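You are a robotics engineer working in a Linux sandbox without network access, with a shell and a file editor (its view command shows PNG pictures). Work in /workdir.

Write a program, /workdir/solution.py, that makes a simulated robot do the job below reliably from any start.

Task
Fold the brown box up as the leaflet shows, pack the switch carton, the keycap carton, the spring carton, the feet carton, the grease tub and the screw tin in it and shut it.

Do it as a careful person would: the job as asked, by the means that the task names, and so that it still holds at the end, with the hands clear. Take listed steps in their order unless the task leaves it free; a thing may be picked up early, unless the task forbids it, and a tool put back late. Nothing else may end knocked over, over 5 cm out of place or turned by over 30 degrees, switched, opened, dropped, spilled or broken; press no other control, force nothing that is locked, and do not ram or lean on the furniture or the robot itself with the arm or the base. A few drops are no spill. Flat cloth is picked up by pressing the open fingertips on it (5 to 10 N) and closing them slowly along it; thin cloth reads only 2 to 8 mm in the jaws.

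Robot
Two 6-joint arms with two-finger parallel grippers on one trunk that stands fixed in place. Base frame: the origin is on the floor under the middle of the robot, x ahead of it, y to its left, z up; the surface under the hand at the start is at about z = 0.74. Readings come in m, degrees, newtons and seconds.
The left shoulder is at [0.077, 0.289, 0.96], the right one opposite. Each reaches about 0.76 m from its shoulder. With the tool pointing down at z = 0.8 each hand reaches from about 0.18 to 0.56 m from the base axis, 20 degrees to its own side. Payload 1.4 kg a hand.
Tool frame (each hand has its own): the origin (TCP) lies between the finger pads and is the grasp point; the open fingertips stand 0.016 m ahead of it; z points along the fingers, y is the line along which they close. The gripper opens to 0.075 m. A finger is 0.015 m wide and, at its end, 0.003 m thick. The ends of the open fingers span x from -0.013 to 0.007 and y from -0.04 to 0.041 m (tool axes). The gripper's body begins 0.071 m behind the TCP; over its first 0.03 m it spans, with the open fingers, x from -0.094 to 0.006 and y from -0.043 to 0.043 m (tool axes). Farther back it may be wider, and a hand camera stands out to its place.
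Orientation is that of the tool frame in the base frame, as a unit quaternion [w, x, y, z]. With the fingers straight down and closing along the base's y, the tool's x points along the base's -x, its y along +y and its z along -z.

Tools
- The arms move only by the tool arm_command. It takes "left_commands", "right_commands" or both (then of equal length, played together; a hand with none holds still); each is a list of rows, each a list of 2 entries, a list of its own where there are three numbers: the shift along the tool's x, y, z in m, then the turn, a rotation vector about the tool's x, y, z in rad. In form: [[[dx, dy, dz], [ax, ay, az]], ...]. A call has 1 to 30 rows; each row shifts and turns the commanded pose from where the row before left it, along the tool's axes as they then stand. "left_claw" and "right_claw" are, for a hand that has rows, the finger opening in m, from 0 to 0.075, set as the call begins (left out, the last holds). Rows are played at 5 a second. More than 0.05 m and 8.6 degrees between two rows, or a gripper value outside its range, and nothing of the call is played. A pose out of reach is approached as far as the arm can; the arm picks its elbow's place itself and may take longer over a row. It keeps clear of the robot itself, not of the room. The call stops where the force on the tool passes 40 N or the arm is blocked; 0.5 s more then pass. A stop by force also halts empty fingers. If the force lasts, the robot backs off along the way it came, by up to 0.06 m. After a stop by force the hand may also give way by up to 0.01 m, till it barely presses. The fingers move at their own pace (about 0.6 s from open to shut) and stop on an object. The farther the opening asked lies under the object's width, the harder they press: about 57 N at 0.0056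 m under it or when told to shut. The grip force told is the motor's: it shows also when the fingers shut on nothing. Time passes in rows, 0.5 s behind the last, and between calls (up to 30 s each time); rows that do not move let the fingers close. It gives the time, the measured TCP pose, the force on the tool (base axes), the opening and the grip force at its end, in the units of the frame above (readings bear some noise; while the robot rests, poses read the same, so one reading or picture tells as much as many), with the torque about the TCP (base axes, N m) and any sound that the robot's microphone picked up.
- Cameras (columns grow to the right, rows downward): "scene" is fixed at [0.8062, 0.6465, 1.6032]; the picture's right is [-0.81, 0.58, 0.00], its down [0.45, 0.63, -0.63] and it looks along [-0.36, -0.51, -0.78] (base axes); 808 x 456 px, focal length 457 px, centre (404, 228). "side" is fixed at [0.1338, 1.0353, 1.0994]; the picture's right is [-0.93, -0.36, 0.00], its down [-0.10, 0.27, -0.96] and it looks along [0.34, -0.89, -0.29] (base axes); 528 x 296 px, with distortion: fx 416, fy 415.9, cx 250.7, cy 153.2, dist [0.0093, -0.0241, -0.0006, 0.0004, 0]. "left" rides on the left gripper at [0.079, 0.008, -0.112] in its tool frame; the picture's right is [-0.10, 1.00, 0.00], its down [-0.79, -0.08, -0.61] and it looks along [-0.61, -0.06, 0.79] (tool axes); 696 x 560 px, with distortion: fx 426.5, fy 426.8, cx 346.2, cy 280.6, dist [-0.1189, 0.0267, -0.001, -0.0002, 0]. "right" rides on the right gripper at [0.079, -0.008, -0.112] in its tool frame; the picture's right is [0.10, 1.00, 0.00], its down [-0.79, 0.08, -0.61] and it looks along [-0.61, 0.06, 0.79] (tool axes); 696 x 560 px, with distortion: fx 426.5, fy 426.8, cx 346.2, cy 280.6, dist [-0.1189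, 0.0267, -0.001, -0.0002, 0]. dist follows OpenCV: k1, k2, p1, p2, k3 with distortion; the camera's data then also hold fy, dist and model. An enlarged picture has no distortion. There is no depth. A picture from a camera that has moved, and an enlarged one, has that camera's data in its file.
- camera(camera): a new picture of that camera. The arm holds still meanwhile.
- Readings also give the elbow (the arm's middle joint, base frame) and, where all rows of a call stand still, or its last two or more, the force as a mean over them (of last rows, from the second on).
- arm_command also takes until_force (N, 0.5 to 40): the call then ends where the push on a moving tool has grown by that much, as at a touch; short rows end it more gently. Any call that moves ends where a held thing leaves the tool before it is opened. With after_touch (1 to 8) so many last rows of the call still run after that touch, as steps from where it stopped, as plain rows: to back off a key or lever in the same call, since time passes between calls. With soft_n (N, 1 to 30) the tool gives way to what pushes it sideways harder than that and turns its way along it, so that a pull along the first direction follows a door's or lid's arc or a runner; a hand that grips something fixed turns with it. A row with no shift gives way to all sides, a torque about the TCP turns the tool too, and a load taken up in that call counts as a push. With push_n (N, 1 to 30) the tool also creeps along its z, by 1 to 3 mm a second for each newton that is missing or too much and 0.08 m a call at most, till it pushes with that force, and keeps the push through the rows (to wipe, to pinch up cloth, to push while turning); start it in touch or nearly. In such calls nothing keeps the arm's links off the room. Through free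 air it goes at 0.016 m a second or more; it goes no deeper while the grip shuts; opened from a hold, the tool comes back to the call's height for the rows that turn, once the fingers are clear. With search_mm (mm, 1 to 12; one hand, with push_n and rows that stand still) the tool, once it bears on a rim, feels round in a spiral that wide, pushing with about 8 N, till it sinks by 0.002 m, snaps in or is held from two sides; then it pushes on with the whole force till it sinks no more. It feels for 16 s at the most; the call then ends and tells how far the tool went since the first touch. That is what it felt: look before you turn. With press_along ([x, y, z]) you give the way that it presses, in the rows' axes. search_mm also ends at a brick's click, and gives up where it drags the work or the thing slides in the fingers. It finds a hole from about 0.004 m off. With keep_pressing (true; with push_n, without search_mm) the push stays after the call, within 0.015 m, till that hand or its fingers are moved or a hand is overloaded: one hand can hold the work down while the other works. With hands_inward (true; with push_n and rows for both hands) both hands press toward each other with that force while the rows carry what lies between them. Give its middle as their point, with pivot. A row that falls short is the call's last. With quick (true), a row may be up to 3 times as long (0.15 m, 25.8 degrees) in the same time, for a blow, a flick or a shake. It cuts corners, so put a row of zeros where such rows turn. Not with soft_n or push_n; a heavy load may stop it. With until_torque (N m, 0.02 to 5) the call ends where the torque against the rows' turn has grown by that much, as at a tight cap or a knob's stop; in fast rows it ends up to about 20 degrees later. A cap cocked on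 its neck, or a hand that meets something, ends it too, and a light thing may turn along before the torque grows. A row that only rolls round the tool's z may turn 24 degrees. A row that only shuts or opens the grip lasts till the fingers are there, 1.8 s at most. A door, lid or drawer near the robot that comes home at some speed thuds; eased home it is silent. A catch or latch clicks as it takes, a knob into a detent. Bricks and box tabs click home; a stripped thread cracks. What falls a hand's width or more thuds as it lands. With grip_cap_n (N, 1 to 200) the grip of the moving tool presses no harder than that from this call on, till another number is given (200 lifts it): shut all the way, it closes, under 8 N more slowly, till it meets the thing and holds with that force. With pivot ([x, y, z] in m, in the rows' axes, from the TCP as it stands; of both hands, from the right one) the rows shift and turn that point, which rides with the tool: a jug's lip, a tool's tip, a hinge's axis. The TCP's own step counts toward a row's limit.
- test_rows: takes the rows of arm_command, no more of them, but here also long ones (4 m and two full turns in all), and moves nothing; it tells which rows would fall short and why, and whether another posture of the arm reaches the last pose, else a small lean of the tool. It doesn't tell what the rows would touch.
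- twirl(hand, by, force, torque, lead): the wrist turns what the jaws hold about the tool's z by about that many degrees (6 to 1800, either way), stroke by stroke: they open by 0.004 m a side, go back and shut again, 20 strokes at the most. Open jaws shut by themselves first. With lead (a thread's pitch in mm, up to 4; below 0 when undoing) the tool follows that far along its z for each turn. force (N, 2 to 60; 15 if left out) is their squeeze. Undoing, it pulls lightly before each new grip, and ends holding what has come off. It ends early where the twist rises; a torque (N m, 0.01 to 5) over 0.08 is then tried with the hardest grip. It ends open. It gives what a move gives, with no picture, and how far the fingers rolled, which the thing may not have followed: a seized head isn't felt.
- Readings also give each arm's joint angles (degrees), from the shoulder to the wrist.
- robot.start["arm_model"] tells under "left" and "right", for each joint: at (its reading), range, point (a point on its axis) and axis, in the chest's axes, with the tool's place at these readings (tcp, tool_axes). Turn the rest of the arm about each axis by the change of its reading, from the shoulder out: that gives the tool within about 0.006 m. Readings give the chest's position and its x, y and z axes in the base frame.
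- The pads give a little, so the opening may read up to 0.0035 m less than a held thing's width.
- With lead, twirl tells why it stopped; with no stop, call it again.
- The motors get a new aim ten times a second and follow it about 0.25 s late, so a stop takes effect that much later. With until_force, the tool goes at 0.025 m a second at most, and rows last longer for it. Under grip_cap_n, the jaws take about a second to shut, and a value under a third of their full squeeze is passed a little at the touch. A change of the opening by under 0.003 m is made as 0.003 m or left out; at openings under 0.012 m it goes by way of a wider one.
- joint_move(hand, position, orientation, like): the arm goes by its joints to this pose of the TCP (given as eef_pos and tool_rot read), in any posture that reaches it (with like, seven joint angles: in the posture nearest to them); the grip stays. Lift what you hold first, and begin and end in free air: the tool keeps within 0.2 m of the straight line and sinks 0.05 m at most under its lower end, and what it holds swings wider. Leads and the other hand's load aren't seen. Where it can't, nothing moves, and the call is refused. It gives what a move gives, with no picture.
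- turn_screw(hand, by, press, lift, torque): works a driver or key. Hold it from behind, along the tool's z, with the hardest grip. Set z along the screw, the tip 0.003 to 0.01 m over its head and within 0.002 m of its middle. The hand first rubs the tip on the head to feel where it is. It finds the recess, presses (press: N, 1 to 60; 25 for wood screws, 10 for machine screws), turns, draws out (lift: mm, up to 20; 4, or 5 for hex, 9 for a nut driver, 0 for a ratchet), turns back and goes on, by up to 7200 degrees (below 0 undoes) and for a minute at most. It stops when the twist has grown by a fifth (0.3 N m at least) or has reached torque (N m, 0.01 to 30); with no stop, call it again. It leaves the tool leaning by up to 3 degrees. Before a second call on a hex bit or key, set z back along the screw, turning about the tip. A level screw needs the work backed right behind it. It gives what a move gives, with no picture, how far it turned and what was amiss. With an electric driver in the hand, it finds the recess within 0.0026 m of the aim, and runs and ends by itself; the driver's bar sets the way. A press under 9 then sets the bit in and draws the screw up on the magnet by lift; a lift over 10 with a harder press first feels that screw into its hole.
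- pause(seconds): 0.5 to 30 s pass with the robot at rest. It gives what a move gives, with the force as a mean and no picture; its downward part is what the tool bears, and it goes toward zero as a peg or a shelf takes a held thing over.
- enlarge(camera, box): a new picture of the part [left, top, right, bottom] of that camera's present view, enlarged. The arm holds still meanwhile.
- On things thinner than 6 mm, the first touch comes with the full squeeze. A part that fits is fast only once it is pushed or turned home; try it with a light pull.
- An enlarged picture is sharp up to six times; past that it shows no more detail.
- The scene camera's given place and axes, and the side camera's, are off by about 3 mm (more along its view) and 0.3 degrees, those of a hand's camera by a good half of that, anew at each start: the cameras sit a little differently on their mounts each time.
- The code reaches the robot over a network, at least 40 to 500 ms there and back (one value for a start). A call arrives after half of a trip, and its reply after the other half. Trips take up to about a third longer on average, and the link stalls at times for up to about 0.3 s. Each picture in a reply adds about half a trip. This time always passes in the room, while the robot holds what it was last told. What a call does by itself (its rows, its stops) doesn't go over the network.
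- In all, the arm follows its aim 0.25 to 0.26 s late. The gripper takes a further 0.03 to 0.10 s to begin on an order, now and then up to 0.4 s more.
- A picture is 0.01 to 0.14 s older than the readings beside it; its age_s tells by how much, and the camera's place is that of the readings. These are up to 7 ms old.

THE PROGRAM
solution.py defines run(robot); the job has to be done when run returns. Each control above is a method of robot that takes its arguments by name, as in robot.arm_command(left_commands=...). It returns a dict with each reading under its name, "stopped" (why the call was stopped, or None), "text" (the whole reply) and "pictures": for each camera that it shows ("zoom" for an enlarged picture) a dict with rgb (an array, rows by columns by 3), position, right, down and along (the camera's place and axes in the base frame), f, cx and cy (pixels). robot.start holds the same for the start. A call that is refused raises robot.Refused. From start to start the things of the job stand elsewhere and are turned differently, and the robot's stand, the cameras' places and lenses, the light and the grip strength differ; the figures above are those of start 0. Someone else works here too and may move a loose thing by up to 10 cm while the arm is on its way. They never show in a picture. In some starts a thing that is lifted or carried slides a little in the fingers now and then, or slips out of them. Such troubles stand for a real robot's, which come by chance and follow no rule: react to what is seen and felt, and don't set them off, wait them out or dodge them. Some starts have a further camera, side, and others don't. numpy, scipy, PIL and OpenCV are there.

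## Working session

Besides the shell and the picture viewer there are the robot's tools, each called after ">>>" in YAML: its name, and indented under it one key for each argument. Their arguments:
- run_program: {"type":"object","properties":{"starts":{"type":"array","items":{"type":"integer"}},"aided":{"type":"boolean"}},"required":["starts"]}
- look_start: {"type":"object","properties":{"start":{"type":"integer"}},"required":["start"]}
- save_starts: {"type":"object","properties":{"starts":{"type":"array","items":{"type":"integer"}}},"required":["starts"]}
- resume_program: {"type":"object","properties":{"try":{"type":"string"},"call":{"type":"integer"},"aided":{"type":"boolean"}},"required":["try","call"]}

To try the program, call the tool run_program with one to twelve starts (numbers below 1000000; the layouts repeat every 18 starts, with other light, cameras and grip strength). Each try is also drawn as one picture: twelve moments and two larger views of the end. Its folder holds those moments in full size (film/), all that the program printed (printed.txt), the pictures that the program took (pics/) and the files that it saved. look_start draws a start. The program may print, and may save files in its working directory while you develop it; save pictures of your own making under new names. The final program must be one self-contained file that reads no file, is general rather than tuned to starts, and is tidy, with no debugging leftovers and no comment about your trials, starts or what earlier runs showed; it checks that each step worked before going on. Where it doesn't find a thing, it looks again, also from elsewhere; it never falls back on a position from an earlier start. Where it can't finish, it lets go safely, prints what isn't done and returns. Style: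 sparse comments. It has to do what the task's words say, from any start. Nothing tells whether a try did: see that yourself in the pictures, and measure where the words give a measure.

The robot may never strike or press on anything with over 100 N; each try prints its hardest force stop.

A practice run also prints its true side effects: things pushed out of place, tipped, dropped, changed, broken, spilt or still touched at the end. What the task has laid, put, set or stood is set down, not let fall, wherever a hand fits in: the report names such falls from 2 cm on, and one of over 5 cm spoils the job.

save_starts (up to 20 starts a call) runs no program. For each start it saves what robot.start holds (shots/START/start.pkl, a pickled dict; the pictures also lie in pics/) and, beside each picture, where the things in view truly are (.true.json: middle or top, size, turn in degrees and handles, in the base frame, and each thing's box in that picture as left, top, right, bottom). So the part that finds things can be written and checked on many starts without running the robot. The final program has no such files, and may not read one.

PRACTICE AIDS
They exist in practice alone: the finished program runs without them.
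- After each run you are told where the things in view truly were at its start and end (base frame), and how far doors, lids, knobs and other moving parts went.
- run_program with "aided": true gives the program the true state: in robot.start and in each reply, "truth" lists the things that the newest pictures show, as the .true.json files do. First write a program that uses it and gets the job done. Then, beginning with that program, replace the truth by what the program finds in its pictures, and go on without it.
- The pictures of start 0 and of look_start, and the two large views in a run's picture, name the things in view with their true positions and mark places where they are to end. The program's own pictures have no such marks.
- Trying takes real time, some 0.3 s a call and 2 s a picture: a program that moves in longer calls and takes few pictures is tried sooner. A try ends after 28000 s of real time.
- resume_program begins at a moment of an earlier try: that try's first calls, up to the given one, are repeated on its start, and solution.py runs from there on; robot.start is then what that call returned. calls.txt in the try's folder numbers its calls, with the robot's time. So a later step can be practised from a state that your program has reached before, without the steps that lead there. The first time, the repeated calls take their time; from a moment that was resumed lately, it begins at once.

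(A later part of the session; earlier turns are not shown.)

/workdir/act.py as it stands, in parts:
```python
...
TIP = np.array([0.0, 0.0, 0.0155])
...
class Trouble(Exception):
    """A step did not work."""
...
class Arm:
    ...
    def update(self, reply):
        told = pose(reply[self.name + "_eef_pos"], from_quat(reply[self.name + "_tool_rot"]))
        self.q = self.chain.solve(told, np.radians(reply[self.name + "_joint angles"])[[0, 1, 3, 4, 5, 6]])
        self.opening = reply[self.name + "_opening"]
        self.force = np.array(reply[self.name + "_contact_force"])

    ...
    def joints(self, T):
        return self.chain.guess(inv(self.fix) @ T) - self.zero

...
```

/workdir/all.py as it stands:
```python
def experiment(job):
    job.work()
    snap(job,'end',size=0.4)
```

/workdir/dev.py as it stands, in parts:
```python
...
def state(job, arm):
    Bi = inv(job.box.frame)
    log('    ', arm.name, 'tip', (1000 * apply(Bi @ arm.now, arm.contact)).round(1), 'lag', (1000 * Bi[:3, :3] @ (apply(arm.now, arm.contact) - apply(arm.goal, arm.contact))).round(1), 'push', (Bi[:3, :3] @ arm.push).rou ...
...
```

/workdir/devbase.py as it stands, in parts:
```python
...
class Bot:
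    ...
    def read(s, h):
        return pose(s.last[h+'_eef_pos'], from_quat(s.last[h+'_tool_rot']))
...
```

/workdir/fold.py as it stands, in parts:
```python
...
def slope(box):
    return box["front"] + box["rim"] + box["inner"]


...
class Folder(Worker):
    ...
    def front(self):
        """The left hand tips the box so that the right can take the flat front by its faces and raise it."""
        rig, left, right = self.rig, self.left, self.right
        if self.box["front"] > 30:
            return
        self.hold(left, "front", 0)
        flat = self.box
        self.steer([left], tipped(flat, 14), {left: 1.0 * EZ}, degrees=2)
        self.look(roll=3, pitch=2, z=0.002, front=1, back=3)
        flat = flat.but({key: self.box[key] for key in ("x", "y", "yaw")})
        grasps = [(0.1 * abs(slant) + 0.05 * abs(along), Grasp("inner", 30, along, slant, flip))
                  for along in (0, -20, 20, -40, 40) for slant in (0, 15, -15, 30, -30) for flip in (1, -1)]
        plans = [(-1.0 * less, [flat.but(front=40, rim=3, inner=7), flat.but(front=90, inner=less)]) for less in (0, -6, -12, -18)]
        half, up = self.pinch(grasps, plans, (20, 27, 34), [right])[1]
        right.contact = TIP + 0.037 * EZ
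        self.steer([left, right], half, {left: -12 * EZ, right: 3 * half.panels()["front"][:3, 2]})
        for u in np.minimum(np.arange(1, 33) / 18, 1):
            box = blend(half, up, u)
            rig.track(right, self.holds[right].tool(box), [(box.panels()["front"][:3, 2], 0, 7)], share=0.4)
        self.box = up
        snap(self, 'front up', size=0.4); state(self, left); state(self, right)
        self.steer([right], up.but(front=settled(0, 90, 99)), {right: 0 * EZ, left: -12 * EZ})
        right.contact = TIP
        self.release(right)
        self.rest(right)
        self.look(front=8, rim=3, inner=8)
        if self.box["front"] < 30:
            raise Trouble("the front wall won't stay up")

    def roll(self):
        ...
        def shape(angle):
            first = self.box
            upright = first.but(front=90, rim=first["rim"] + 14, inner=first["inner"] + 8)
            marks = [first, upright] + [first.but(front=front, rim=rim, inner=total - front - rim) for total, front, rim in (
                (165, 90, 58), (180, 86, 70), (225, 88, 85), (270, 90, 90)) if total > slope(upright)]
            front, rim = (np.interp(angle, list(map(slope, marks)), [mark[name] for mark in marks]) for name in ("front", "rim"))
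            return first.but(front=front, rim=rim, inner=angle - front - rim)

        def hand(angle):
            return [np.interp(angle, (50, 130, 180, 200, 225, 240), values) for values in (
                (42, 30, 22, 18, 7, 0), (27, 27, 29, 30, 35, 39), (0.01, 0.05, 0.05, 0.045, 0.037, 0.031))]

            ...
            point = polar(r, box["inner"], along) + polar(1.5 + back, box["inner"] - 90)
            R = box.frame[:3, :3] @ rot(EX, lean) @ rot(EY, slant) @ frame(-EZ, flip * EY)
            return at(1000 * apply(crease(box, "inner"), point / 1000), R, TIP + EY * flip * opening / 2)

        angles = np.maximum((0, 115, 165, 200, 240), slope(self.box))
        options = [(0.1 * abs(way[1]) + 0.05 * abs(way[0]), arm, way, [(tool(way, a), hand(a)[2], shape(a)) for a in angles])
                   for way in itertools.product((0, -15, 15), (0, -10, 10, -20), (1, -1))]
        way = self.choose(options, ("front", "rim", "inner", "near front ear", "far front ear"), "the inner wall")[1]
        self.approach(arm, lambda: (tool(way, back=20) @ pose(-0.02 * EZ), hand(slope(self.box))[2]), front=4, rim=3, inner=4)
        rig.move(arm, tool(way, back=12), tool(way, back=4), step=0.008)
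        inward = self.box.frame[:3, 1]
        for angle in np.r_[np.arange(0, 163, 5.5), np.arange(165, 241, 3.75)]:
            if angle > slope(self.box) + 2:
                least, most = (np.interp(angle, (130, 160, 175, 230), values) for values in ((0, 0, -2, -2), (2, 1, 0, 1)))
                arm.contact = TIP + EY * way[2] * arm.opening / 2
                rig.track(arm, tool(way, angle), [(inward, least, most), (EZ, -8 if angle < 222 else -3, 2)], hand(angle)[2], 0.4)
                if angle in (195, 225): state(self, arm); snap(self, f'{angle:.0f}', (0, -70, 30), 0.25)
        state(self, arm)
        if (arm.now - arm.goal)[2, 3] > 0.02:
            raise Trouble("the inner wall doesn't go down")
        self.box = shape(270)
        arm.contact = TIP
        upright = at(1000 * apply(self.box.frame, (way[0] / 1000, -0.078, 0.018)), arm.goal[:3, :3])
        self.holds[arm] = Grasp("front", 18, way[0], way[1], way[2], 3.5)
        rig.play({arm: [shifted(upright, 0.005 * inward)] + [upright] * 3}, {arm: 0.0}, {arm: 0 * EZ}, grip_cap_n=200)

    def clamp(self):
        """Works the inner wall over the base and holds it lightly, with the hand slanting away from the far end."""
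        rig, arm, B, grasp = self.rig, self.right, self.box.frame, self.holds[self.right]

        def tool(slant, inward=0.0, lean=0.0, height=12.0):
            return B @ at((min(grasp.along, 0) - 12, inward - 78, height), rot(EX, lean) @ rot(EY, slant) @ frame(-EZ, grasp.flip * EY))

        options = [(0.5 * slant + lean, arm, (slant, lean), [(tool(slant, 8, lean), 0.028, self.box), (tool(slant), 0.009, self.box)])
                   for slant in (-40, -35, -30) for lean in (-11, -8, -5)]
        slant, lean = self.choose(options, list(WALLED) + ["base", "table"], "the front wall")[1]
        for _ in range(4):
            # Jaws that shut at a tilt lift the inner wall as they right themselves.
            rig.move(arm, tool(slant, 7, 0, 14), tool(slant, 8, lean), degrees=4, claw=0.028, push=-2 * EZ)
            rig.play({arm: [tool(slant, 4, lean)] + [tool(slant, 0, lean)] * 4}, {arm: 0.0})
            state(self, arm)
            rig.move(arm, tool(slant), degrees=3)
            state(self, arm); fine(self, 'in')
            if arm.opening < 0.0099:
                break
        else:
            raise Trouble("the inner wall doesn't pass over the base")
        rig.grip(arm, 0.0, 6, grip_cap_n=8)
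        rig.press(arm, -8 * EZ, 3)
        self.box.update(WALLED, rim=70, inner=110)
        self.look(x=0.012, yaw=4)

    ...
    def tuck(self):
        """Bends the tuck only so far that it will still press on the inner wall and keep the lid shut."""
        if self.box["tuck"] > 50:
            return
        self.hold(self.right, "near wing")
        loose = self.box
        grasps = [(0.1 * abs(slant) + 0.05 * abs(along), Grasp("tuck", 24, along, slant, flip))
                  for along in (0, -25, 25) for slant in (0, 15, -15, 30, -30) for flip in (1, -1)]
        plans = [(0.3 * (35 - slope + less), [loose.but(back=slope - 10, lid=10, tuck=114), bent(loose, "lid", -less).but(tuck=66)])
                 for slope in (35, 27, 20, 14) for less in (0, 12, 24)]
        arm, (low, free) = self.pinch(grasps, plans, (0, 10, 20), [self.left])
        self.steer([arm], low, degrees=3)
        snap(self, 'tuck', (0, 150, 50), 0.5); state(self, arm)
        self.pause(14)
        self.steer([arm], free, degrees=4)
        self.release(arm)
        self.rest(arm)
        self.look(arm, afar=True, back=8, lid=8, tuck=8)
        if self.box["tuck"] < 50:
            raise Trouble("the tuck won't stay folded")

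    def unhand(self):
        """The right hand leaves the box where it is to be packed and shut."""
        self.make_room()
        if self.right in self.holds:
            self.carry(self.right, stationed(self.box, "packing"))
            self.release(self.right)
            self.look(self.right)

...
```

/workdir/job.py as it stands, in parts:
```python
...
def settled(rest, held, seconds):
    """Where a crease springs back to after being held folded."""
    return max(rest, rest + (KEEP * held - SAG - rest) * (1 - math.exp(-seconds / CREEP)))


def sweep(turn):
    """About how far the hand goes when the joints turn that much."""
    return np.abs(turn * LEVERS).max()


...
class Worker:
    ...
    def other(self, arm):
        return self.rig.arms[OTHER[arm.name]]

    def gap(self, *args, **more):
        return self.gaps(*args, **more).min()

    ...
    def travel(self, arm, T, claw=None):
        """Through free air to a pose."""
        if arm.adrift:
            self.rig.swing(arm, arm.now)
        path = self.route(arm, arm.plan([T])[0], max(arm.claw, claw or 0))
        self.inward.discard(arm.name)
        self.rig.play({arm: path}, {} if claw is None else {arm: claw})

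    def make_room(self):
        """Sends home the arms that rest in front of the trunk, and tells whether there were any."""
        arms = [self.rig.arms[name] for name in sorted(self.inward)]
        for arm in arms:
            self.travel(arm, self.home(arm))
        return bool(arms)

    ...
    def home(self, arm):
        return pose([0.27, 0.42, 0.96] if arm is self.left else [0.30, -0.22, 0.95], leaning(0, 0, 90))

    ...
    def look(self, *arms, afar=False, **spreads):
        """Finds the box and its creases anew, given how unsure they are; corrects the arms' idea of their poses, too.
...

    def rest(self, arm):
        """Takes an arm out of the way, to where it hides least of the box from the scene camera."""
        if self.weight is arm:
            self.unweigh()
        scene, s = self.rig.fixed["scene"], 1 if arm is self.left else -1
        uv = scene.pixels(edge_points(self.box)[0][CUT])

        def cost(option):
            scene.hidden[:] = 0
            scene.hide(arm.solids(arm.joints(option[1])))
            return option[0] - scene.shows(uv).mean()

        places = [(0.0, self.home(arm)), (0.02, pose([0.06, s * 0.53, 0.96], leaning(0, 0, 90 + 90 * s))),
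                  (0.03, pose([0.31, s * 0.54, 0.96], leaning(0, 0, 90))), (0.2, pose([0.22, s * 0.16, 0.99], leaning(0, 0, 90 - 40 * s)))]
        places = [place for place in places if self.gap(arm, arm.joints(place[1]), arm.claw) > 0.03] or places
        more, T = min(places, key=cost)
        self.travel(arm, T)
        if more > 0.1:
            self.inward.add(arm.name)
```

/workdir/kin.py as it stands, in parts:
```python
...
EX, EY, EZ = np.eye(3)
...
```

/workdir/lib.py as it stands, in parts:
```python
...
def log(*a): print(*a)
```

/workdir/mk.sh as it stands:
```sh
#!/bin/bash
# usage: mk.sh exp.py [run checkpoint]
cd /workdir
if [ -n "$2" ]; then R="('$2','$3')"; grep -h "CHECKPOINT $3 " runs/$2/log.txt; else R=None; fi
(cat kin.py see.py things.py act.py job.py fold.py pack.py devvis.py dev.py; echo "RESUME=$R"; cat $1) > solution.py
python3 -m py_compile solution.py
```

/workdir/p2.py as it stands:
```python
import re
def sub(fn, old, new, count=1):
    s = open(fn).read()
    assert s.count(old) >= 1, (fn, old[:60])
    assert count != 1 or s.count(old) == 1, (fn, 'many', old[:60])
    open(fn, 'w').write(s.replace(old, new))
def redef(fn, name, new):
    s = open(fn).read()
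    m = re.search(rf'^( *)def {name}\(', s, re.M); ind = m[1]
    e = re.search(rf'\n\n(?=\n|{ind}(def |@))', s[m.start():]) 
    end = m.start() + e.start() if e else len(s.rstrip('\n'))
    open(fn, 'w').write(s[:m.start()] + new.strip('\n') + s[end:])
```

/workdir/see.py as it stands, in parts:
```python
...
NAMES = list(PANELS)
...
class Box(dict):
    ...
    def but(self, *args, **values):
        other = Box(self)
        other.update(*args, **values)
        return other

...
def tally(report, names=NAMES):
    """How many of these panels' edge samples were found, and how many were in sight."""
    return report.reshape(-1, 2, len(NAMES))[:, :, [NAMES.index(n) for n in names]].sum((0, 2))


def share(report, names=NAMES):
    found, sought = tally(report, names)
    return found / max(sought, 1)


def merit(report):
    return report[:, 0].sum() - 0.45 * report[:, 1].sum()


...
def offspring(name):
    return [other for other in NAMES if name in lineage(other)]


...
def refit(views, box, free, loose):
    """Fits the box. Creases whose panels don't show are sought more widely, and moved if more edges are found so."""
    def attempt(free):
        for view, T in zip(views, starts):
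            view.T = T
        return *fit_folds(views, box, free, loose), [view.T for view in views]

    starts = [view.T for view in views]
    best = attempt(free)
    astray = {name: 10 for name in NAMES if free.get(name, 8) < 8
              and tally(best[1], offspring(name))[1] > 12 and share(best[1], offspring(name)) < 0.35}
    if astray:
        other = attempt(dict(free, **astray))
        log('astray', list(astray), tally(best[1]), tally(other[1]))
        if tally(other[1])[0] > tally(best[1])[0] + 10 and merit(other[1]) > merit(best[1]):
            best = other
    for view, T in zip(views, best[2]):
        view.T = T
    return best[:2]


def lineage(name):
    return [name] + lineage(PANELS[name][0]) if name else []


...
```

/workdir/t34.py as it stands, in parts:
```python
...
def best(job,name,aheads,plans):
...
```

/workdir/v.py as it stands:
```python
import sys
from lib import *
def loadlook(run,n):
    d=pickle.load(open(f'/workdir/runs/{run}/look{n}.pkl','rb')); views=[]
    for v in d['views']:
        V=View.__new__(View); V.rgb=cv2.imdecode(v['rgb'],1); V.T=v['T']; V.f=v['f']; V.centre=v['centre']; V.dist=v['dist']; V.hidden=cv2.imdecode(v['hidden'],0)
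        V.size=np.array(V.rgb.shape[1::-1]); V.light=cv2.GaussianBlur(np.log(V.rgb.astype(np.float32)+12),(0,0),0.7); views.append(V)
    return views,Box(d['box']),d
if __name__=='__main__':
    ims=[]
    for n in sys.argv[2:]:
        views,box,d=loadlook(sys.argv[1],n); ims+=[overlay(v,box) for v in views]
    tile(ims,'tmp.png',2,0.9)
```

View /workdir/tmp.png

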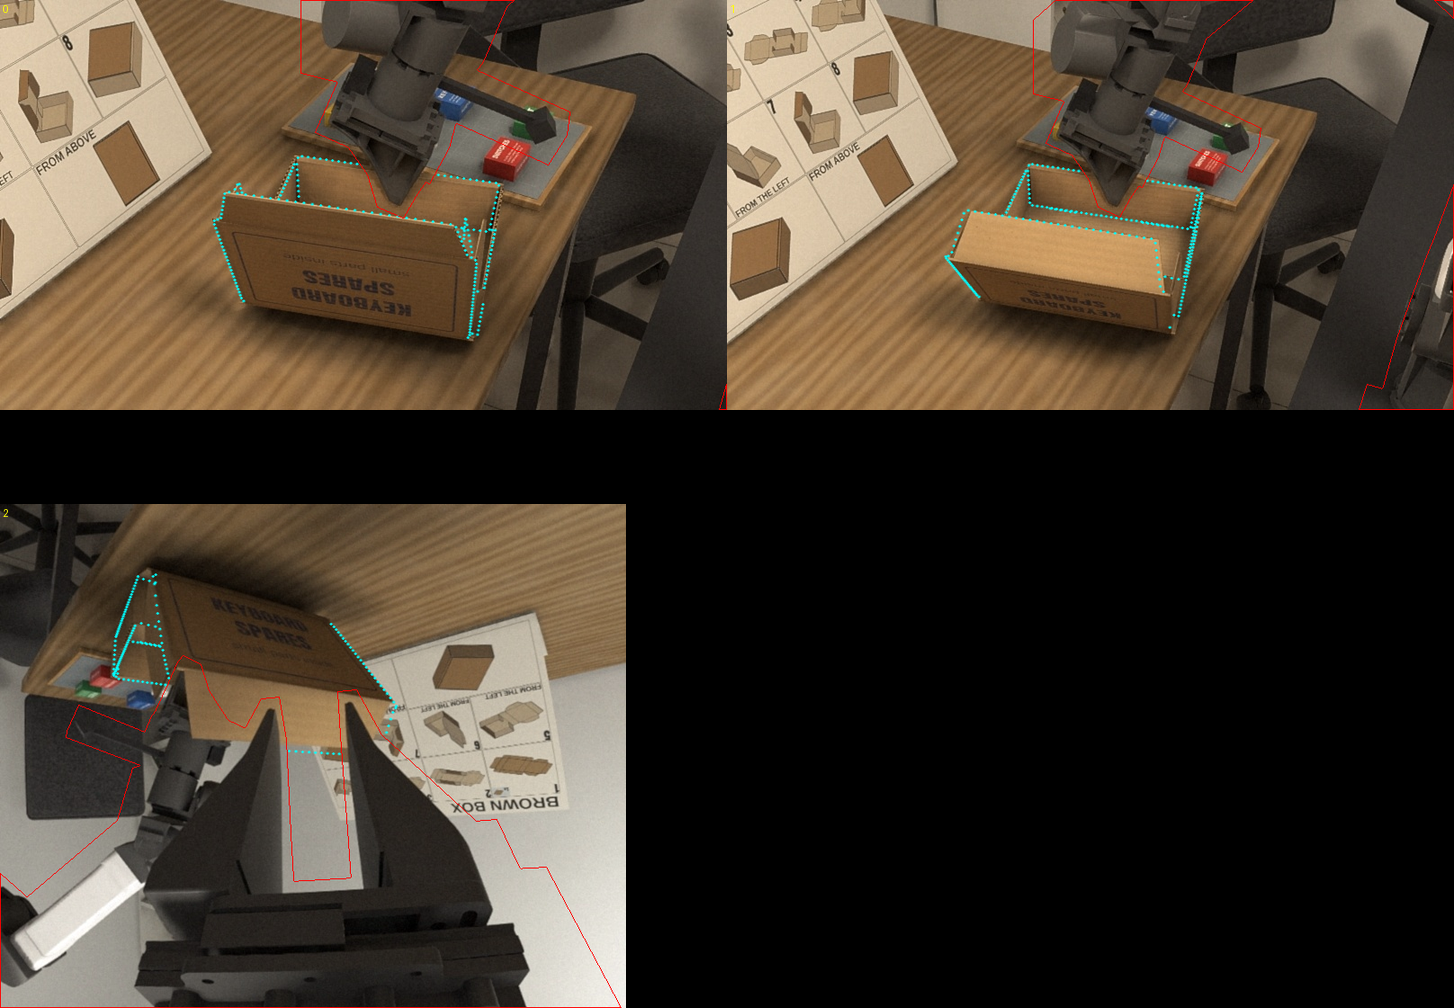

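```bash
cd /workdir && export OMP_NUM_THREADS=1 && cat lib.py | head -5; cat > t84.py <<'E'
import glob,re,pickle,os
from v import *
import lib
for d in sorted(glob.glob('runs/0[89]*'))[int(sys.argv[1])::2]:
    if not os.path.exists(d+'/log.txt'): continue
    L=open(d+'/log.txt').read().splitlines()
    i=[k for k,l in enumerate(L) if 'front up' in l]
    if not i: continue
    looks=[l for l in L[i[0]:] if l.startswith('look')][:3]
    if len(looks)<3: continue
    tr=re.findall(r'front=\S+/(\S+)',looks[2]); out=[]; f=settled(0,90,99) if 'settled' in dir() else 50
    for k,l in enumerate(looks):
        n=int(l.split()[1])
        if not os.path.exists(f'{d}/look{n}.pkl'): break
        views,box,dd=loadlook(os.path.basename(d),n)
        free={a:b for a,b in dd['free'].items() if a not in ('rim','inner')}
        b,r=refit(views,box.but(front=f,rim=0,inner=0),free,[None]+[(0.002,0.5,v.T[:3,3]+0.1*v.T[:3,2]) for v in views[1:]])
        f=b['front']; out.append(f"{f:.0f}({share(r,offspring('front')):.2f}/{tally(r,offspring('front'))[1]:.0f})")
    print(os.path.basename(d),tr,*out,flush=True)
E
(python3 t84.py 0 > o1.txt 2>&1 &  python3 t84.py 1 > o2.txt 2>&1; wait); sleep 2; cat o1.txt o2.txt | grep -v astray | sort | cut -c1-100; grep -n "def settled" -A3 job.py
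```

```text
import pickle,glob,json,os
exec(''.join(open(f'/workdir/{n}.py').read() for n in ('kin','see','things','act','job','fold','pack','devvis')))
def log(*a): print(*a)
           ~~~~~~~~~~~~~~~^^^^^^^^^^^
           ~~~~~~~~~~~~~~~^^^^^^^^^^^
        ~~~~~^^^^^^^^^^^^^^^^^^^^^^^^^^^^^^^^^^^^^^^^^^^^^^^^^^^^^^^^^^^^^^^^^^^^^^^^^^^^^^^^^^^^^^^
        ~~~~~^^^^^^^^^^^^^^^^^^^^^^^^^^^^^^^^^^^^^^^^^^^^^^^^^^^^^^^^^^^^^^^^^^^^^^^^^^^^^^^^^^^^^^^
    b,r=refit(views,box.but(front=f,rim=0,inner=0),free,[None]+[(0.002,0.5,v.T[:3,3]+0.1*v.T[:3,2]) 
    b,r=refit(views,box.but(front=f,rim=0,inner=0),free,[None]+[(0.002,0.5,v.T[:3,3]+0.1*v.T[:3,2]) 
    return _nx.concatenate(arrays, 1)
    return _nx.concatenate(arrays, 1)
  File "/workdir/t84.py", line 17, in <module>
  File "/workdir/t84.py", line 17, in <module>
  File "<string>", line 387, in adjust
  File "<string>", line 387, in adjust
  File "<string>", line 411, in robust_step
  File "<string>", line 411, in robust_step
  File "<string>", line 436, in fit
  File "<string>", line 436, in fit
  File "<string>", line 504, in fit_folds
  File "<string>", line 504, in fit_folds
  File "<string>", line 512, in attempt
  File "<string>", line 512, in attempt
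  File "<string>", line 515, in refit
  File "<string>", line 515, in refit
Traceback (most recent call last):
Traceback (most recent call last):
ValueError: need at least one array to concatenate
ValueError: need at least one array to concatenate
48:def settled(rest, held, seconds):
49-    """Where a crease springs back to after being held folded."""
50-    return max(rest, rest + (KEEP * held - SAG - rest) * (1 - math.exp(-seconds / CREEP)))
51-
```

```bash
cd /workdir && export OMP_NUM_THREADS=1 && sed -i "s/free={a:b for a,b in dd\['free'\].items() if a not in ('rim','inner')}/free={**dict(x=0.006,y=0.006,yaw=2.0,front=2),**{a:b for a,b in dd['free'].items() if a not in ('rim','inner')}}/" t84.py && (python3 t84.py 0 > o1.txt 2>&1 &  python3 t84.py 1 > o2.txt 2>&1; wait); sleep 2; cat o1.txt o2.txt | grep -v astray | sort | cut -c1-100
```

```text
080_start10 ['48'] 46(0.62/68) 46(0.58/68) 48(0.36/62)
080_start5 ['46'] 47(0.67/12) 47(0.94/17) 49(0.56/54)
080_start9 ['49'] 52(0.45/102) 52(0.46/102) 50(0.47/37)
082_start8 ['49'] 46(0.00/5) 51(0.90/16) 50(0.62/50)
084_start29 ['49'] 41(0.26/25) 41(0.17/6) 42(0.16/39)
084_start30 ['49'] 51(0.66/89) 50(0.60/68) 50(0.50/34)
084_start31 ['49'] 50(1.00/11) 50(0.84/19) 50(0.41/56)
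084_start32 ['48'] 52(0.33/3) 51(0.62/16) 49(0.55/51)
086_start33 ['48'] 50(0.70/20) 50(0.70/27) 51(0.40/62)
086_start34 ['48'] 44(0.35/65) 44(0.32/65) 48(0.31/95)
087_start35 ['49'] 49(0.88/17) 49(0.77/26) 50(0.53/64)
087_start36 ['49'] 51(1.00/10) 51(0.28/5) 51(0.46/41)
087_start37 ['47'] 76(0.17/3) 46(0.94/17) 49(0.57/57)
092_start47 ['46'] 51(0.00/3) 51(0.50/16) 49(0.56/53)
092_start49 ['49'] 51(0.73/11) 50(1.00/6) 49(0.52/42)
092_start50 ['48'] 46(0.35/64) 46(0.42/64) 49(0.38/95)
095_start206 ['50'] 52(0.74/68) 52(0.00/0) 51(0.54/36)
095_start223 ['49'] 62(0.61/36) 49(0.58/68) 50(0.35/105)
095_start254 ['48'] 48(0.21/68) 48(0.31/68) 48(0.33/106)
095_start51 ['50'] 53(0.50/36) 53(0.00/0) 51(0.18/37)
096_start40 ['49'] 51(0.71/93) 51(0.75/85) 51(0.47/45)
096_start41 ['47'] 40(0.55/22) 40(1.00/2) 41(0.43/14)
096_start42 ['50'] 52(0.66/102) 52(0.62/93) 51(0.45/58)
096_start45 ['48'] 48(0.55/48) 48(0.56/48) 50(0.40/76)
096_start46 ['48'] 49(0.33/58) 49(0.46/56) 49(0.36/87)
096_start48 ['49'] 50(0.63/102) 50(0.56/85) 49(0.42/46)
099_start42 ['48'] 52(0.64/102) 51(0.46/93) 51(0.63/58)
099_start43 ['48'] 48(0.68/68) 49(0.59/68) 49(0.44/65)
099_start44 ['50'] 49(0.56/68) 68(0.48/101) 67(0.41/54)
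099_start48 ['48'] 49(0.61/102) 49(0.46/85) 48(0.53/37)
099_start52 ['48'] 49(0.87/15) 48(0.87/15) 49(0.62/51)
099_start53 ['50'] 46(0.48/27) 46(0.33/3) 51(0.48/41)
099_start55 ['50'] 52(0.00/0) 51(0.71/17) 50(0.54/52)
099_start56 ['48'] 49(0.80/10) 49(0.97/13) 49(0.65/49)
```

```bash
cd /workdir && sed -n 152,199p fold.py; sed -n 221,340p fold.py; python3 -c "
from lib import *
print(settled(0,90,99))"
```

```text
    def doubt(self, name, degrees):
        return {} if name in self.locked else {name: degrees}

    def grips(self, arm):
        return arm.opening > 0.001 and self.rig.reply[arm.name + "_grasp_force"] > 0.8

    def pinch(self, grasps, plans, aheads=(0,), arms=None, spots=None, avoid=None, also=()):
        """Takes a panel by its faces, so that one of the plans (cost, states of the box) can follow.

        grasps holds (cost, grasp); the hand may come at a low panel steeper, by one of aheads (degrees).
        With spots, the other hand first holds the box down at one of them."""
        rig, name = self.rig, grasps[0][1].name

        def onset(grasp, ahead, back):
            turned, sine = self.box.but({name: self.box[name] + ahead}), math.sin(math.radians(ahead))
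            opening = 0.024 + 0.0004 * ahead + 0.003 * grasp.inset
            if abs(grasp.slant) > 50:
                return shifted(grasp.tool(turned, back), -self.box.panels()[name][:3, 2] * grasp.r * sine / 1000), opening
            back = back * (1 + 0.08 * grasp.inset) - 0.6 * max(ahead - 31, 0)
            return grasp.tool(turned, back, 0.5 * (grasp.r + width(name)) * sine), opening

        options = [(cost + more + 0.25 * ahead, arm, (grasp, ahead, plan),
                    [onset(grasp, ahead, back) + (self.box,) for back in (40, 0)] + [(grasp.tool(box), CARD, box) for box in plan])
                   for arm in arms or (self.left, self.right) for cost, grasp in grasps for more, plan in plans for ahead in aheads]
        if grasps[0][1].inset:
            also = ("rim", "inner", "near front ear", "far front ear")
        while True:
            arm, (grasp, ahead, plan) = self.choose(options, (name,) + also, f"the {name} panel", [] if spots else avoid)
            try:
                if spots:
                    poses = [onset(grasp, ahead, back)[0] for back in (40, 0)] + [grasp.tool(box, back) for box in plan for back in (0, 45)]
                    self.weigh(self.other(arm), spots, 9, arm.hull(poses) + arm.hull())
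                break
            except NoWay:
                options = [option for option in options if (option[2][0].slant, option[2][0].flip) != (grasp.slant, grasp.flip)]
        arm.contact = TIP
        self.approach(arm, lambda: onset(grasp, ahead, 40), **self.doubt(name, 3))
        rig.move(arm, onset(grasp, ahead, 0)[0], step=0.012)
        if (inv(arm.goal) @ arm.now)[2, 3] < -0.014:
            raise Trouble(f"the {arm.name} hand doesn't get over the {name} panel")
        self.box = bent(self.box, name, ahead)
        shut = grasp.tool(self.box)
        self.holds[arm] = grasp
        rig.play({arm: line(arm.goal, shut, 0.008) + [shut] * 3}, {arm: 0.0}, grip_cap_n=200)
        state(self, arm)
        self.check_holds()
        return arm, plan

    def carry(self, arm, place):
        """Slides the box by the wall that an arm holds, lifting it a little."""
        goal = self.box.but({key: place[key] for key in PLACE})
        self.rig.press(arm, -3 * EZ, 3)
        self.holds[arm].r += 1000 * np.clip((arm.now - arm.goal)[2, 3], -0.003, 0.008)
        if apart(self.box, goal) > 0.01:
            self.rig.press(arm, 1.5 * EZ, 2)
            self.steer([arm], goal, step=0.006, degrees=2)
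            for _ in range(3):
                self.rig.track(arm, arm.goal, [(EX, -2.5, 2.5), (EY, -2.5, 2.5), (EZ, 1.5, 1.5)])
            state(self, arm)
            self.rig.press(arm, -1 * EZ, 3)

    def bring(self, station, within=0.015):
        """Draws the box to a station by whichever wall a hand gets at."""
        walls = ["front"] if "front" in self.locked else []
        walls += [name for name in ("near", "far") if self.box[name] > 65]
        for _ in range(3):
            goal = stationed(self.box, station)
            if apart(self.box, goal) < (0.011 if self.attempt else within):
                return
            for name in walls:
                plans = [(40 * (1 - part), [squared(blend(self.box, goal, u * part), name) for u in (0.5, 1)]) for part in (1, 0.5)]
                with contextlib.suppress(NoWay):
                    arm, plan = self.pinch(wall_grasps(name), plans, [squared(self.box, name)[name] - self.box[name]])
                    break
            else:
                raise NoWay("no hand gets at the box")
            self.carry(arm, plan[1])
            self.release(arm)
            self.look(arm, **self.doubt(name, 5))
            self.rest(arm)

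    def hold(self, arm, station, force=10):
        """The arm holds the box down at a station: the left by the near side, the right by the finished front wall."""
        if arm not in self.holds:
            self.bring(station, 0.06)
            name = "front" if arm is self.right else "near"
            placed = squared(stationed(self.box, station), name)
            if arm is self.right:
                grasps = wall_grasps("front")
                states = [tipped(placed, -16)] + [stationed(self.box, name) for name in ("near wing", "far wing", "packing")]
            else:
                best, states = (0, [tipped(placed, 21, "lid")]) if station == "ears" else (20, [tipped(placed, 14), stationed(placed, "roll")])
                grasps = [(0.6 * abs(slant - best), Grasp("near", 33, -42, slant, flip)) for slant in (20, 15, 10, 0) for flip in (1, -1)]
            self.pinch(grasps, [(0, states)], [placed[name] - self.box[name]], [arm])
        before = self.box
        self.carry(arm, stationed(self.box, station))
        self.rig.press(arm, -force * EZ, 4)
        if self.box is not before:
            self.look()

    def overbend(self, arm, name, to, rest):
        """Holds a pinched panel far over till its crease has given, and brings it back to where it will stay."""
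        self.steer([arm], self.box.but({name: to}), {arm: 0 * EZ}, degrees=3)
        snap(self, f'{name} {to}', 1000 * apply(inv(self.box.frame), arm.now[:3, 3]), 0.3); state(self, arm)
        self.pause(18)
        self.steer([arm], self.box.but({name: max(settled(rest, to, 99), 70)}), degrees=6)
        self.box[name] = settled(rest, to, 99)

    def lever(self):
        """The left hand tips the blank, so that the right can take the flat far side by its front ear and turn it up."""
        left, right, ear = self.left, self.right, "far front ear"
        self.hold(left, "ears", 0)
        flat = self.box
        self.steer([left], tipped(flat, 21, "lid"), degrees=2)
        self.look(roll=3, pitch=2, z=0.004, front=3, back=3, lid=3, far=3, **{ear: 3})
        grasps = [(0.1 * abs(slant + 10), Grasp(ear, 38, 0, slant, flip)) for slant in range(-30, 11, 5) for flip in (1, -1)]
        plans = [(0.5 * (85 - to) + 0.1 * by, [self.box.but({ear: by}, far=a) for a in (to / 2, to)]) for to in (85, 75, 65) for by in (10, 25)]
        up = self.pinch(grasps, plans, (10, 20, 30), [right])[1][-1]
        self.steer([right], self.box.but({ear: up[ear]}, far=up["far"]), degrees=3)
        snap(self, 'far up', size=0.4); state(self, left); state(self, right)
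        self.pause(12)
        self.steer([right], self.box.but({ear: settled(0, up[ear], 99)}, far=settled(0, up["far"], 14)))
        self.release(right)
        self.rest(right)
        self.steer([left], self.box.but({key: flat[key] for key in PLACE}, back=0, lid=5), degrees=3)
        self.release(left)
        self.look(left, near=5, far=8, lid=5, **{ear: 5})

    def side(self, name, station):
        """Raises a side wall and bends it over so far that it stays upright."""
        for _ in range(8):
            rest = self.box[name]
            if rest > 83:
                return
            upright = self.box.but({name: 90})
            placed = stationed(upright, station)
            course = [upright, blend(upright, placed, 0.5), placed]
            plans = [(1.5 * (153 - to), course + [placed.but({name: a}) for a in (120, to)]) for to in (153, 150, 146)]
            if rest < 45 or apart(upright, placed) > 0.015:
                plans += [(40, course), (50, course[:2])]
            try:
                if rest < 25:
                    raise NoWay("too low to pinch")
                arm, plan = self.pinch(wall_grasps(name), plans, (5, 15, 25, 32, 40) if rest < 70 else (0,), [self.left])
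            except NoWay:
                if rest > 60:
                    self.bring(station)
                elif name == "near":
                    self.drag()
                    self.hook()
                else:
                    self.lever()
                continue
            self.steer([arm], self.box.but({name: 90}), {arm: -3 * EZ})
            self.carry(arm, plan[-1])
            self.overbend(arm, name, plan[-1][name], rest)
            self.release(arm)
            # The flat front and back have pushed the ears outward.
            ears = offspring(name)[1:]
            self.box.update({ear: -13 for ear in ears})
            self.look(arm, **{crease: 5 for crease in [name] + ears})
        raise Trouble(f"the {name} side won't stay up")

    def sides(self):
        self.side("near", "near side")
        save(self, 'near')
        self.side("far", "ears")

51.999999208041054
```

```bash
cd /workdir && export OMP_NUM_THREADS=1 && cat bench2.py | head -50; grep -n "KEEP\|CREEP" job.py | head -3
```

```text
import sys,glob,os,time
from v import *
import multiprocessing as mp, lib
lib.log=lambda *a:None
MODE=sys.argv[1]
if MODE=='old':
    _f=lib.facing_edges
    def only(box,eye):
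        r=_f(box,eye); m=CUT[r[0]]; return tuple(x[m] for x in r)
    lib.facing_edges=only
if MODE=='lid':
    _f=lib.facing_edges
    FAM=np.array(['back' in lineage(n) for n in NAMES])
    def only(box,eye):
        r=_f(box,eye); m=CUT[r[0]]|FAM[EDGE_PANEL[r[0]]]; return tuple(x[m] for x in r)
    lib.facing_edges=only
def cases():
    out=[]
    for run in ['084_start29','084_start30','084_start31','084_start32','078_start6','078_start7','080_start9']:
        L=open(f'runs/{run}/log.txt').read().split('\n'); step=0
        for i,l in enumerate(L):
            w=l.split()
            if l.startswith('CHECKPOINT') and w[1].isdigit(): step=int(w[1])+1
            if l.startswith('TROUBLE shut'): break
            if l.startswith('look') and 'err' in l and float(w[2].split('/')[0])>0.5 and not(run=='084_start29' and step>3): out.append((run,int(w[1]),step))
    return out
def one(a):
    run,n,step,k=a
    views,ref,d=loadlook(run,n); rng=np.random.default_rng(n+k)
    tb=true_box(d['truth'])
    free={m:2 for m in NAMES[1:] if ref[m] and not (ref[m] in (90,82,98)) and not (step>2 and 'ear' in m.split()) and not (step>5 and 'wing' in m)}
    free.update(dict(x=0.006,y=0.006,yaw=2.0),**d['free'])
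    box=ref.but({m:ref[m]+rng.normal()*min(s,10)*(1.0 if m not in PLACE else 0.5) for m,s in free.items()})
    loose=[None]
    for v in views[1:]:
        about=v.T[:3,3]+0.135*v.T[:3,2]
        v.T=nudge(v.T,rng.normal(size=6)*np.r_[[0.0012]*3,[0.005]*3],about); loose.append((0.002,0.5,about))
    t=time.time(); b,rep=refit(views,box,free,loose)
    ang=[b[m]-tb[m] for m in free if m in tb.known and m not in ('rim','inner')]
    return run,n,step,1000*(b['x']-tb['x']),1000*(b['y']-tb['y']),b['yaw']-tb['yaw'],ang,share(rep),time.time()-t
if __name__=='__main__':
    C=[c+(k,) for c in cases() for k in range(3) if c[2]>=3]
    with mp.Pool(2) as p: R=p.map(one,C,4)
    pickle.dump(R,open(f'b_{MODE}.pkl','wb'))
    E=np.array([r[3:6] for r in R]); runs=np.array([r[0] for r in R]); st=np.array([r[2] for r in R])
    for r in set(runs): E[runs==r]-=np.median(E[(runs==r)&(st<=4)],0)
    for name,m in (('3',st==3),('4',st==4),('5-6',(st==5)|(st==6)),('7-',st>=7)):
        d=np.hypot(E[m,0],E[m,1]); A=np.abs(np.concatenate([r[6] for r,k in zip(R,m) if k]))
        print(name,m.sum(),'xy 50/90/max',np.percentile(d,[50,90,100]).round(1),'>4mm',(d>4).sum(),'yaw',np.percentile(np.abs(E[m,2]),[50,90,100]).round(1),'angles',np.percentile(A,[50,90,98]).round(1),'>6',(A>6).sum(),'>12',(A>12).sum(),'share',np.percentile([r[7] for r,k in zip(R,m) if k],[2,50]).round(2),'t',np.mean([r[8] for r,k in zip(R,m) if k]).round(2))
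6:KEEP, SAG, CREEP = 0.6, 2.0, 5.5
50:    return max(rest, rest + (KEEP * held - SAG - rest) * (1 - math.exp(-seconds / CREEP)))
```

```bash
cd /workdir && export OMP_NUM_THREADS=1 && time python3 bench2.py new && cat > e1.py <<'E'
from p2 import *
sub('see.py','''        if tally(other[1])[0] > tally(best[1])[0] + 10 and merit(other[1]) > merit(best[1]):
''','''        moved = sum(map(offspring, astray), [])
        if tally(other[1])[0] > tally(best[1])[0] + 10 and merit(other[1]) > merit(best[1]) and share(other[1], list(set(moved))) > 0.52:
''')
E
python3 e1.py && python3 bench2.py new && sed -i "s/f=settled(0,90,99) if 'settled' in dir() else 50/f=settled(0,90,15)/; s/if a not in ('rim','inner')}}/if a not in ('rim','inner','front')}}/" t84.py && (python3 t84.py 0 > o1.txt 2>&1 &  python3 t84.py 1 > o2.txt 2>&1; wait); sleep 2; cat o1.txt o2.txt | grep -v astray | sort | sed -E 's/\([^)]*\)//g; s/.*start//' | tr '\n' ';'
```

```text
3 207 xy 50/90/max [ 0.8  2.7 19.9] >4mm 18 yaw [0.1 0.3 1.4] angles [ 1.1  5.1 16.5] >6 39 >12 15 share [0.4  0.66] t 0.43
4 84 xy 50/90/max [ 1.5  6.9 29.6] >4mm 25 yaw [0.2 0.6 0.9] angles [2.4 4.3 8.7] >6 2 >12 0 share [0.23 0.62] t 0.47
5-6 159 xy 50/90/max [ 1.2  3.7 14.9] >4mm 15 yaw [0.2 0.6 1.1] angles [ 2.   8.1 18.7] >6 26 >12 6 share [0.47 0.6 ] t 0.59
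7- 153 xy 50/90/max [1.1 3.1 8.1] >4mm 5 yaw [0.2 0.4 1. ] angles [ 2.7  7.8 11.2] >6 18 >12 0 share [0.44 0.57] t 0.26
3 207 xy 50/90/max [ 0.8  5.  19.8] >4mm 22 yaw [0.1 0.4 1.4] angles [ 1.1  4.5 12. ] >6 30 >12 10 share [0.24 0.66] t 0.44
4 84 xy 50/90/max [ 1.6  6.7 22.6] >4mm 23 yaw [0.2 0.5 1. ] angles [2.1 3.7 4.2] >6 0 >12 0 share [0.23 0.62] t 0.49
5-6 159 xy 50/90/max [ 1.1  3.7 14.9] >4mm 14 yaw [0.2 0.6 1.1] angles [ 2.   8.4 22. ] >6 28 >12 7 share [0.45 0.59] t 0.61
7- 153 xy 50/90/max [1.1 3.2 8. ] >4mm 5 yaw [0.2 0.4 1. ] angles [ 2.7  7.8 11.2] >6 18 >12 0 share [0.41 0.56] t 0.25
10 ['48'] 48 46 47;5 ['46'] 48 47 49;9 ['49'] 49 48 49;8 ['49'] 49 49 50;29 ['49'] 49 49 50;30 ['49'] 51 50 50;31 ['49'] 49 49 50;32 ['48'] 49 48 49;33 ['48'] 49 50 50;34 ['48'] 48 48 48;35 ['49'] 49 49 49;36 ['49'] 49 49 51;37 ['47'] 49 47 49;47 ['46'] 48 48 49;49 ['49'] 49 49 49;50 ['48'] 49 48 49;206 ['50'] 49 48 50;223 ['49'] 49 49 50;254 ['48'] 48 47 48;51 ['50'] 51 51 51;40 ['49'] 51 51 51;41 ['47'] 49 49 49;42 ['50'] 51 52 51;45 ['48'] 48 48 50;46 ['48'] 49 49 49;48 ['49'] 50 50 49;42 ['48'] 51 51 51;43 ['48'] 48 49 48;44 ['50'] 49 49 49;48 ['48'] 49 49 48;52 ['48'] 49 48 49;53 ['50'] 48 48 50;55 ['50'] 49 49 50;56 ['48'] 49 48 49;
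real	2m16.715s
user	4m27.948s
sys	0m0.702s
```

```bash
cd /workdir && export OMP_NUM_THREADS=1 && cat > e1.py <<'E'
from p2 import *
sub('see.py','''        moved = sum(map(offspring, astray), [])
        if tally(other[1])[0] > tally(best[1])[0] + 10 and merit(other[1]) > merit(best[1]) and share(other[1], list(set(moved))) > 0.52:
''','''        moved = [name for name in NAMES if astray.keys() & lineage(name)]
        if tally(other[1])[0] > tally(best[1])[0] + 10 and merit(other[1]) > merit(best[1]) and share(other[1], moved) > 0.52:
''')
sub('fold.py','''        self.look(front=8, rim=3, inner=8)
''','''        self.box.update(front=settled(0, 90, 15), rim=0, inner=0)
        self.look()
''')
sub('fold.py','''hand(slope(self.box))[2]), front=4, rim=3, inner=4)''','''hand(slope(self.box))[2]))''')
sub('fold.py','''        self.box = shape(270)
        arm.contact = TIP
''','''        arm.contact = TIP
''')
sub('fold.py','''{arm: 0.0}, {arm: 0 * EZ}, grip_cap_n=200)

''','''{arm: 0.0}, {arm: 0 * EZ}, grip_cap_n=200)
        state(self, arm)
        if arm.opening < 0.005:
            raise Trouble("the inner wall hasn't rolled over")
        self.box = shape(270)

''')
sub('fold.py','''            if arm.opening < 0.0099:
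''','''            if 0.005 < arm.opening < 0.0099:
''')
sub('fold.py','''        self.look(arm, afar=True, back=8, lid=8, tuck=8)
        if self.box["tuck"] < 50:
            raise Trouble("the tuck won't stay folded")
''','''        self.look(arm, afar=True, back=8, lid=8, tuck=8)
        if self.box["tuck"] < 50:
            raise Trouble("the tuck won't stay folded")
''')
sub('fold.py','''        self.make_room()
        if self.right in self.holds:
''','''        self.rest(self.left, inward=False)
        self.make_room()
        if self.right in self.holds:
''')
sub('job.py','''        """Sends home the arms that rest in front of the trunk, and tells whether there were any."""
        arms = [self.rig.arms[name] for name in sorted(self.inward)]
        for arm in arms:
            self.travel(arm, self.home(arm))
''','''        """Moves aside the arms that rest in front of the trunk, and tells whether there were any."""
        arms = [self.rig.arms[name] for name in sorted(self.inward)]
        for arm in arms:
            self.rest(arm, inward=False)
''')
sub('job.py','''    def rest(self, arm):''','''    def rest(self, arm, inward=True):''')
sub('job.py','''        places = [place for place in places if self.gap(arm, arm.joints(place[1]), arm.claw) > 0.03] or places
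        more, T = min(places, key=cost)
        self.travel(arm, T)
''','''        places = places[:3 + inward]
        places = [place for place in places if self.gap(arm, arm.joints(place[1]), arm.claw) > 0.03] or places
        more, T = min(places, key=cost)
        if arm.adrift or sweep(arm.joints(T) - arm.want) > 0.01:
            self.travel(arm, T)
''')
E
python3 e1.py; grep -n "unhand\|make_room" *.py | grep -v "^solution\|^e1\|^t[0-9]" | grep -E "^(job|fold|pack)"; sed -n 53,60p job.py; sed -n 100,120p act.py; sed -n 600,720p fold.py
```

```text
fold.py:595:    def unhand(self):
fold.py:598:        self.make_room()
fold.py:701:        self.unhand()
fold_v3.py:590:    def unhand(self):
fold_v3.py:592:        self.make_room()
fold_v3.py:692:        self.unhand()
job.py:141:            if self.make_room():
job.py:189:    def make_room(self):
job.py:256:        self.make_room()
pack.py:175:        self.unhand()
def sweep(turn):
    """About how far the hand goes when the joints turn that much."""
    return np.abs(turn * LEVERS).max()


def stride(a, b, step):
    return list(np.linspace(a, b, math.ceil(sweep(b - a) / step + 1e-9) + 1)[1:])

    def joints(self, T):
        return self.chain.guess(inv(self.fix) @ T) - self.zero

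    def room(self, q):
        """Degrees left to the nearest joint limit."""
        low, high = self.chain.limits.T
        return math.degrees(min((q - low).min(), (high - q).min(), (q[2] + self.zero[2] - 0.5) / 2))

    def plan(self, path):
        """The joints for each pose of a path, which may also hold joints."""
        out = []
        for T in path:
            if T.ndim == 1:
                out.append(T)
                continue
            q = self.joints(T)
            if self.room(q) < 0.5:
                raise Trouble(f"the {self.name} hand can't reach {np.round(T[:3, 3], 3)}")
            out.append(self.chain.solve(inv(self.fix) @ T, q + self.zero) - self.zero)
        return out

            self.carry(self.right, stationed(self.box, "packing"))
            self.release(self.right)
            self.look(self.right)

    def poke(self, point, lean, way, opening=0.0):
        """The pose in which the front finger touches a point, leaning toward the box's back; way is slant and flip."""
        R = self.box.frame[:3, :3] @ rot(EX, lean) @ rot(EY, way[0]) @ frame(-EZ, way[1] * EY)
        return at(1000 * point, R, TIP - EY * way[1] * opening / 2)

    def prop(self):
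        """The right hand plants its shut fingers on the table against the front, so that the box can't slide that way."""
        arm = self.right

        def tool(way, off):
            return self.poke(apply(self.box.frame, np.array([0, -86 - off, off - 1.5]) / 1000), way[2], way)

        options = [(0.1 * abs(way[0]) + 0.3 * abs(way[2] - 50), arm, way, [(tool(way, off), 0, self.box) for off in (35, 2)])
                   for way in itertools.product((0, 15, -15, 30, -30), (1, -1), (40, 50, 58))]
        way = self.choose(options, ["table", "base", "front"] + ["board"] * self.attempt, "the foot of the box")[1]
        arm.contact = TIP
        self.approach(arm, lambda: (tool(way, 35), 0.0))
        self.rig.move(arm, tool(way, 6), tool(way, 0), step=0.008)
        self.rig.press(arm, -9 * EZ, 4)
        self.weight = arm

    def cradle(self, way, box, off=0.0):
        """The pose with one fingertip on the lid and the other, if the hand can lean that far, behind the back wall."""
        r = max(67 - 10 * math.cos(math.radians(box["lid"])), np.interp(box["back"] + box["lid"], (45, 105), (136, 55)))
        upper = face(box, "lid", r, off)
        span = (upper - face(box, "back", 43, off)) @ box.frame[:3, :3]
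        return self.poke(upper, -min(way[2], math.degrees(math.atan2(span[2], -span[1]))), way, spread(box))

    def lower(self):
        """The left hand rights the back wall, then leads the wings in between the sides."""
        rig, arm, loose = self.rig, self.left, self.box
        corners = [loose] + [loose.but(back=max(back, loose["back"]), lid=max(lid, loose["lid"]))
                             for back, lid in ((68, 48), (90, 32), (90, 32), (90, 61), (90, 61))]
        states = [blend(a, b, (i + 1) / n) for a, b, n in zip(corners, corners[1:], (12, 8, 4, 11, 2)) for i in range(n)]
        options = [(0.2 * abs(way[0]) + 0.5 * abs(way[2] - 66), arm, way,
                    [(self.cradle(way, loose, 15), spread(loose), loose)]
                    + [(self.cradle(way, box), spread(box), box) for box in states[::4] + [loose.but(back=90, lid=90, tuck=90)]])
                   for way in itertools.product((0, 10, -10, 20, -20, 30, -30), (1, -1), (56, 60, 66))]
        way = self.choose(options, ("back", "lid", "tuck"), "the lid's back")[1]
        arm.contact = TIP
        self.travel(arm, self.cradle(way, loose, 15), spread(loose))
        rig.move(arm, self.cradle(way, loose), step=0.008)
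        for i, box in enumerate(states):
            rig.track(arm, self.cradle(way, box, 1), [(-loose.frame[:3, 1], 0, np.interp(box["lid"], (50, 61), (4, 1.5))), (EZ, -5, 3)], spread(box))
            if i in (23,): snap(self, f'lower {i}', (0, 50, 60), 0.3); state(self, arm)
        self.box = states[-1]
        return way

    def insert(self, hold):
        """A right fingertip folds the tuck and guides it while the left hand lowers it in behind the inner wall."""
        rig, left, right = self.rig, self.left, self.right
        self.unweigh()
        folded, entered, deep = (self.box.but(lid=lid, tuck=tuck) for lid, tuck in ((61, 124), (78, 108), (83, 103)))

        def tool(way, box, off=0.0):
            return self.poke(face(box, "tuck", np.interp(box["lid"], (61, 66, 78), (31, 26, 24)), off), 45, way)

        options = [(0.1 * abs(way[0]), right, way, [(tool(way, self.box, 25), 0, self.box)] + [(tool(way, box), 0, box) for box in (folded, entered)])
                   for way in itertools.product((0, 10, -10, 20, -20), (1, -1))]
        way = self.choose(options, ("tuck", "lid", "rim", "inner", "front"), "the tuck")[1]
        self.travel(right, tool(way, self.box, 25), 0.0)
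        inward = self.box.frame[:3, 1]
        rig.move(right, tool(way, self.box, 4), step=0.006)
        for a, b, n in ((self.box, folded, 12), (folded, folded, 2), (folded, deep, 11), (deep, deep, 3)):
            for u in np.arange(1, n + 1) / n:
                box = blend(a, b, u)
                rig.track(left, self.cradle(hold, box, 2), [(inward, -7, -0.9 * inward @ right.push), (EZ, -11, 2)])
                # The fingertip goes down no faster than the lid does, or it would slip under the tuck's edge.
                lid = box["lid"] - math.degrees(max(left.miss[2], 0) / 0.065)
                box = blend(folded, entered, np.clip((lid - 61) / 17, 0, 1)) if b is deep else box
                rig.track(right, tool(way, box), [(inward, 0, 7), (EZ, -3, 0)])
            if a is not self.box: snap(self, 'tucking', (0, -40, 60), 0.25); state(self, right); state(self, left)
            if inward @ right.miss < -0.011:
                raise Trouble("the tuck doesn't go in")
        if left.miss[2] > 0.008:
            raise Trouble("the lid doesn't follow the tuck")
        self.box = deep
        rig.play({right: [right.goal] * 4}, pushes={right: 0 * EZ, left: left.push * EZ})
        self.withdraw(right, 0.025)

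    def close(self, hold):
        """The left hand presses the lid level."""
        rig, arm = self.rig, self.left
        for lid in np.linspace(self.box["lid"], 90, 9):
            rig.track(arm, self.cradle(hold, self.box.but(lid=lid)), [(EZ, -10, 2)])
        state(self, arm)
        if arm.miss[2] > 0.012:
            raise Trouble("the lid doesn't go down")
        self.box.update(lid=90, tuck=90)
        self.pause(15)
        rig.press(arm, 0 * EZ, 4)
        self.withdraw(arm)

    def shut(self):
        if self.box["back"] + self.box["lid"] > 176:
            return
        self.tuck()
        self.unhand()
        self.bring("packing", 0.03)
        self.prop()
        hold = self.lower()
        if self.box["lid"] < 76:
            self.insert(hold)
        self.unweigh()
        self.close(hold)
        self.rest(self.left)
        self.rest(self.right)
        self.pause(10)
        sprung = self.box.but(back=50, lid=50, tuck=62)
        with contextlib.suppress(Trouble):
            self.look(self.right, afar=True, back=LOST, lid=4, tuck=4)
            if self.box["back"] + self.box["lid"] > 176:
                return
        self.box = sprung
        raise Trouble("the lid doesn't stay shut")
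```

```bash
cd /workdir && export OMP_NUM_THREADS=1 && cat dr.sh && timeout 400 ./dr.sh 13 0 2 2>&1 | tail -6; ./mk.sh all.py
```

```text
#!/bin/bash
# usage: dr.sh last first_seed n
cd /workdir; h=$(( $3 / 2 ))
OMP_NUM_THREADS=1 timeout 570 python3 t36.py $1 $(seq $2 $(( $2 + h - 1 ))) > o1.txt 2>&1 &
OMP_NUM_THREADS=1 timeout 570 python3 t36.py $1 $(seq $(( $2 + h )) $(( $2 + $3 - 1 ))) > o2.txt 2>&1; wait
grep -hv "^Trouble\|^The box" o1.txt o2.txt | sed "s/'//g; s/ carton//g" | cut -c1-260
0 TROUBLE 3 the inner wall hasnt rolled over [] {x: 0.388, y: 0.117, yaw: -1.556, front: 48.599, lid: 5.0, near: 91.0, far: 86.208}
1 TROUBLE 3 the inner wall hasnt rolled over [] {x: 0.387, y: 0.111, yaw: 3.136, front: 48.599, lid: 5.0, near: 91.0, far: 87.096}
```

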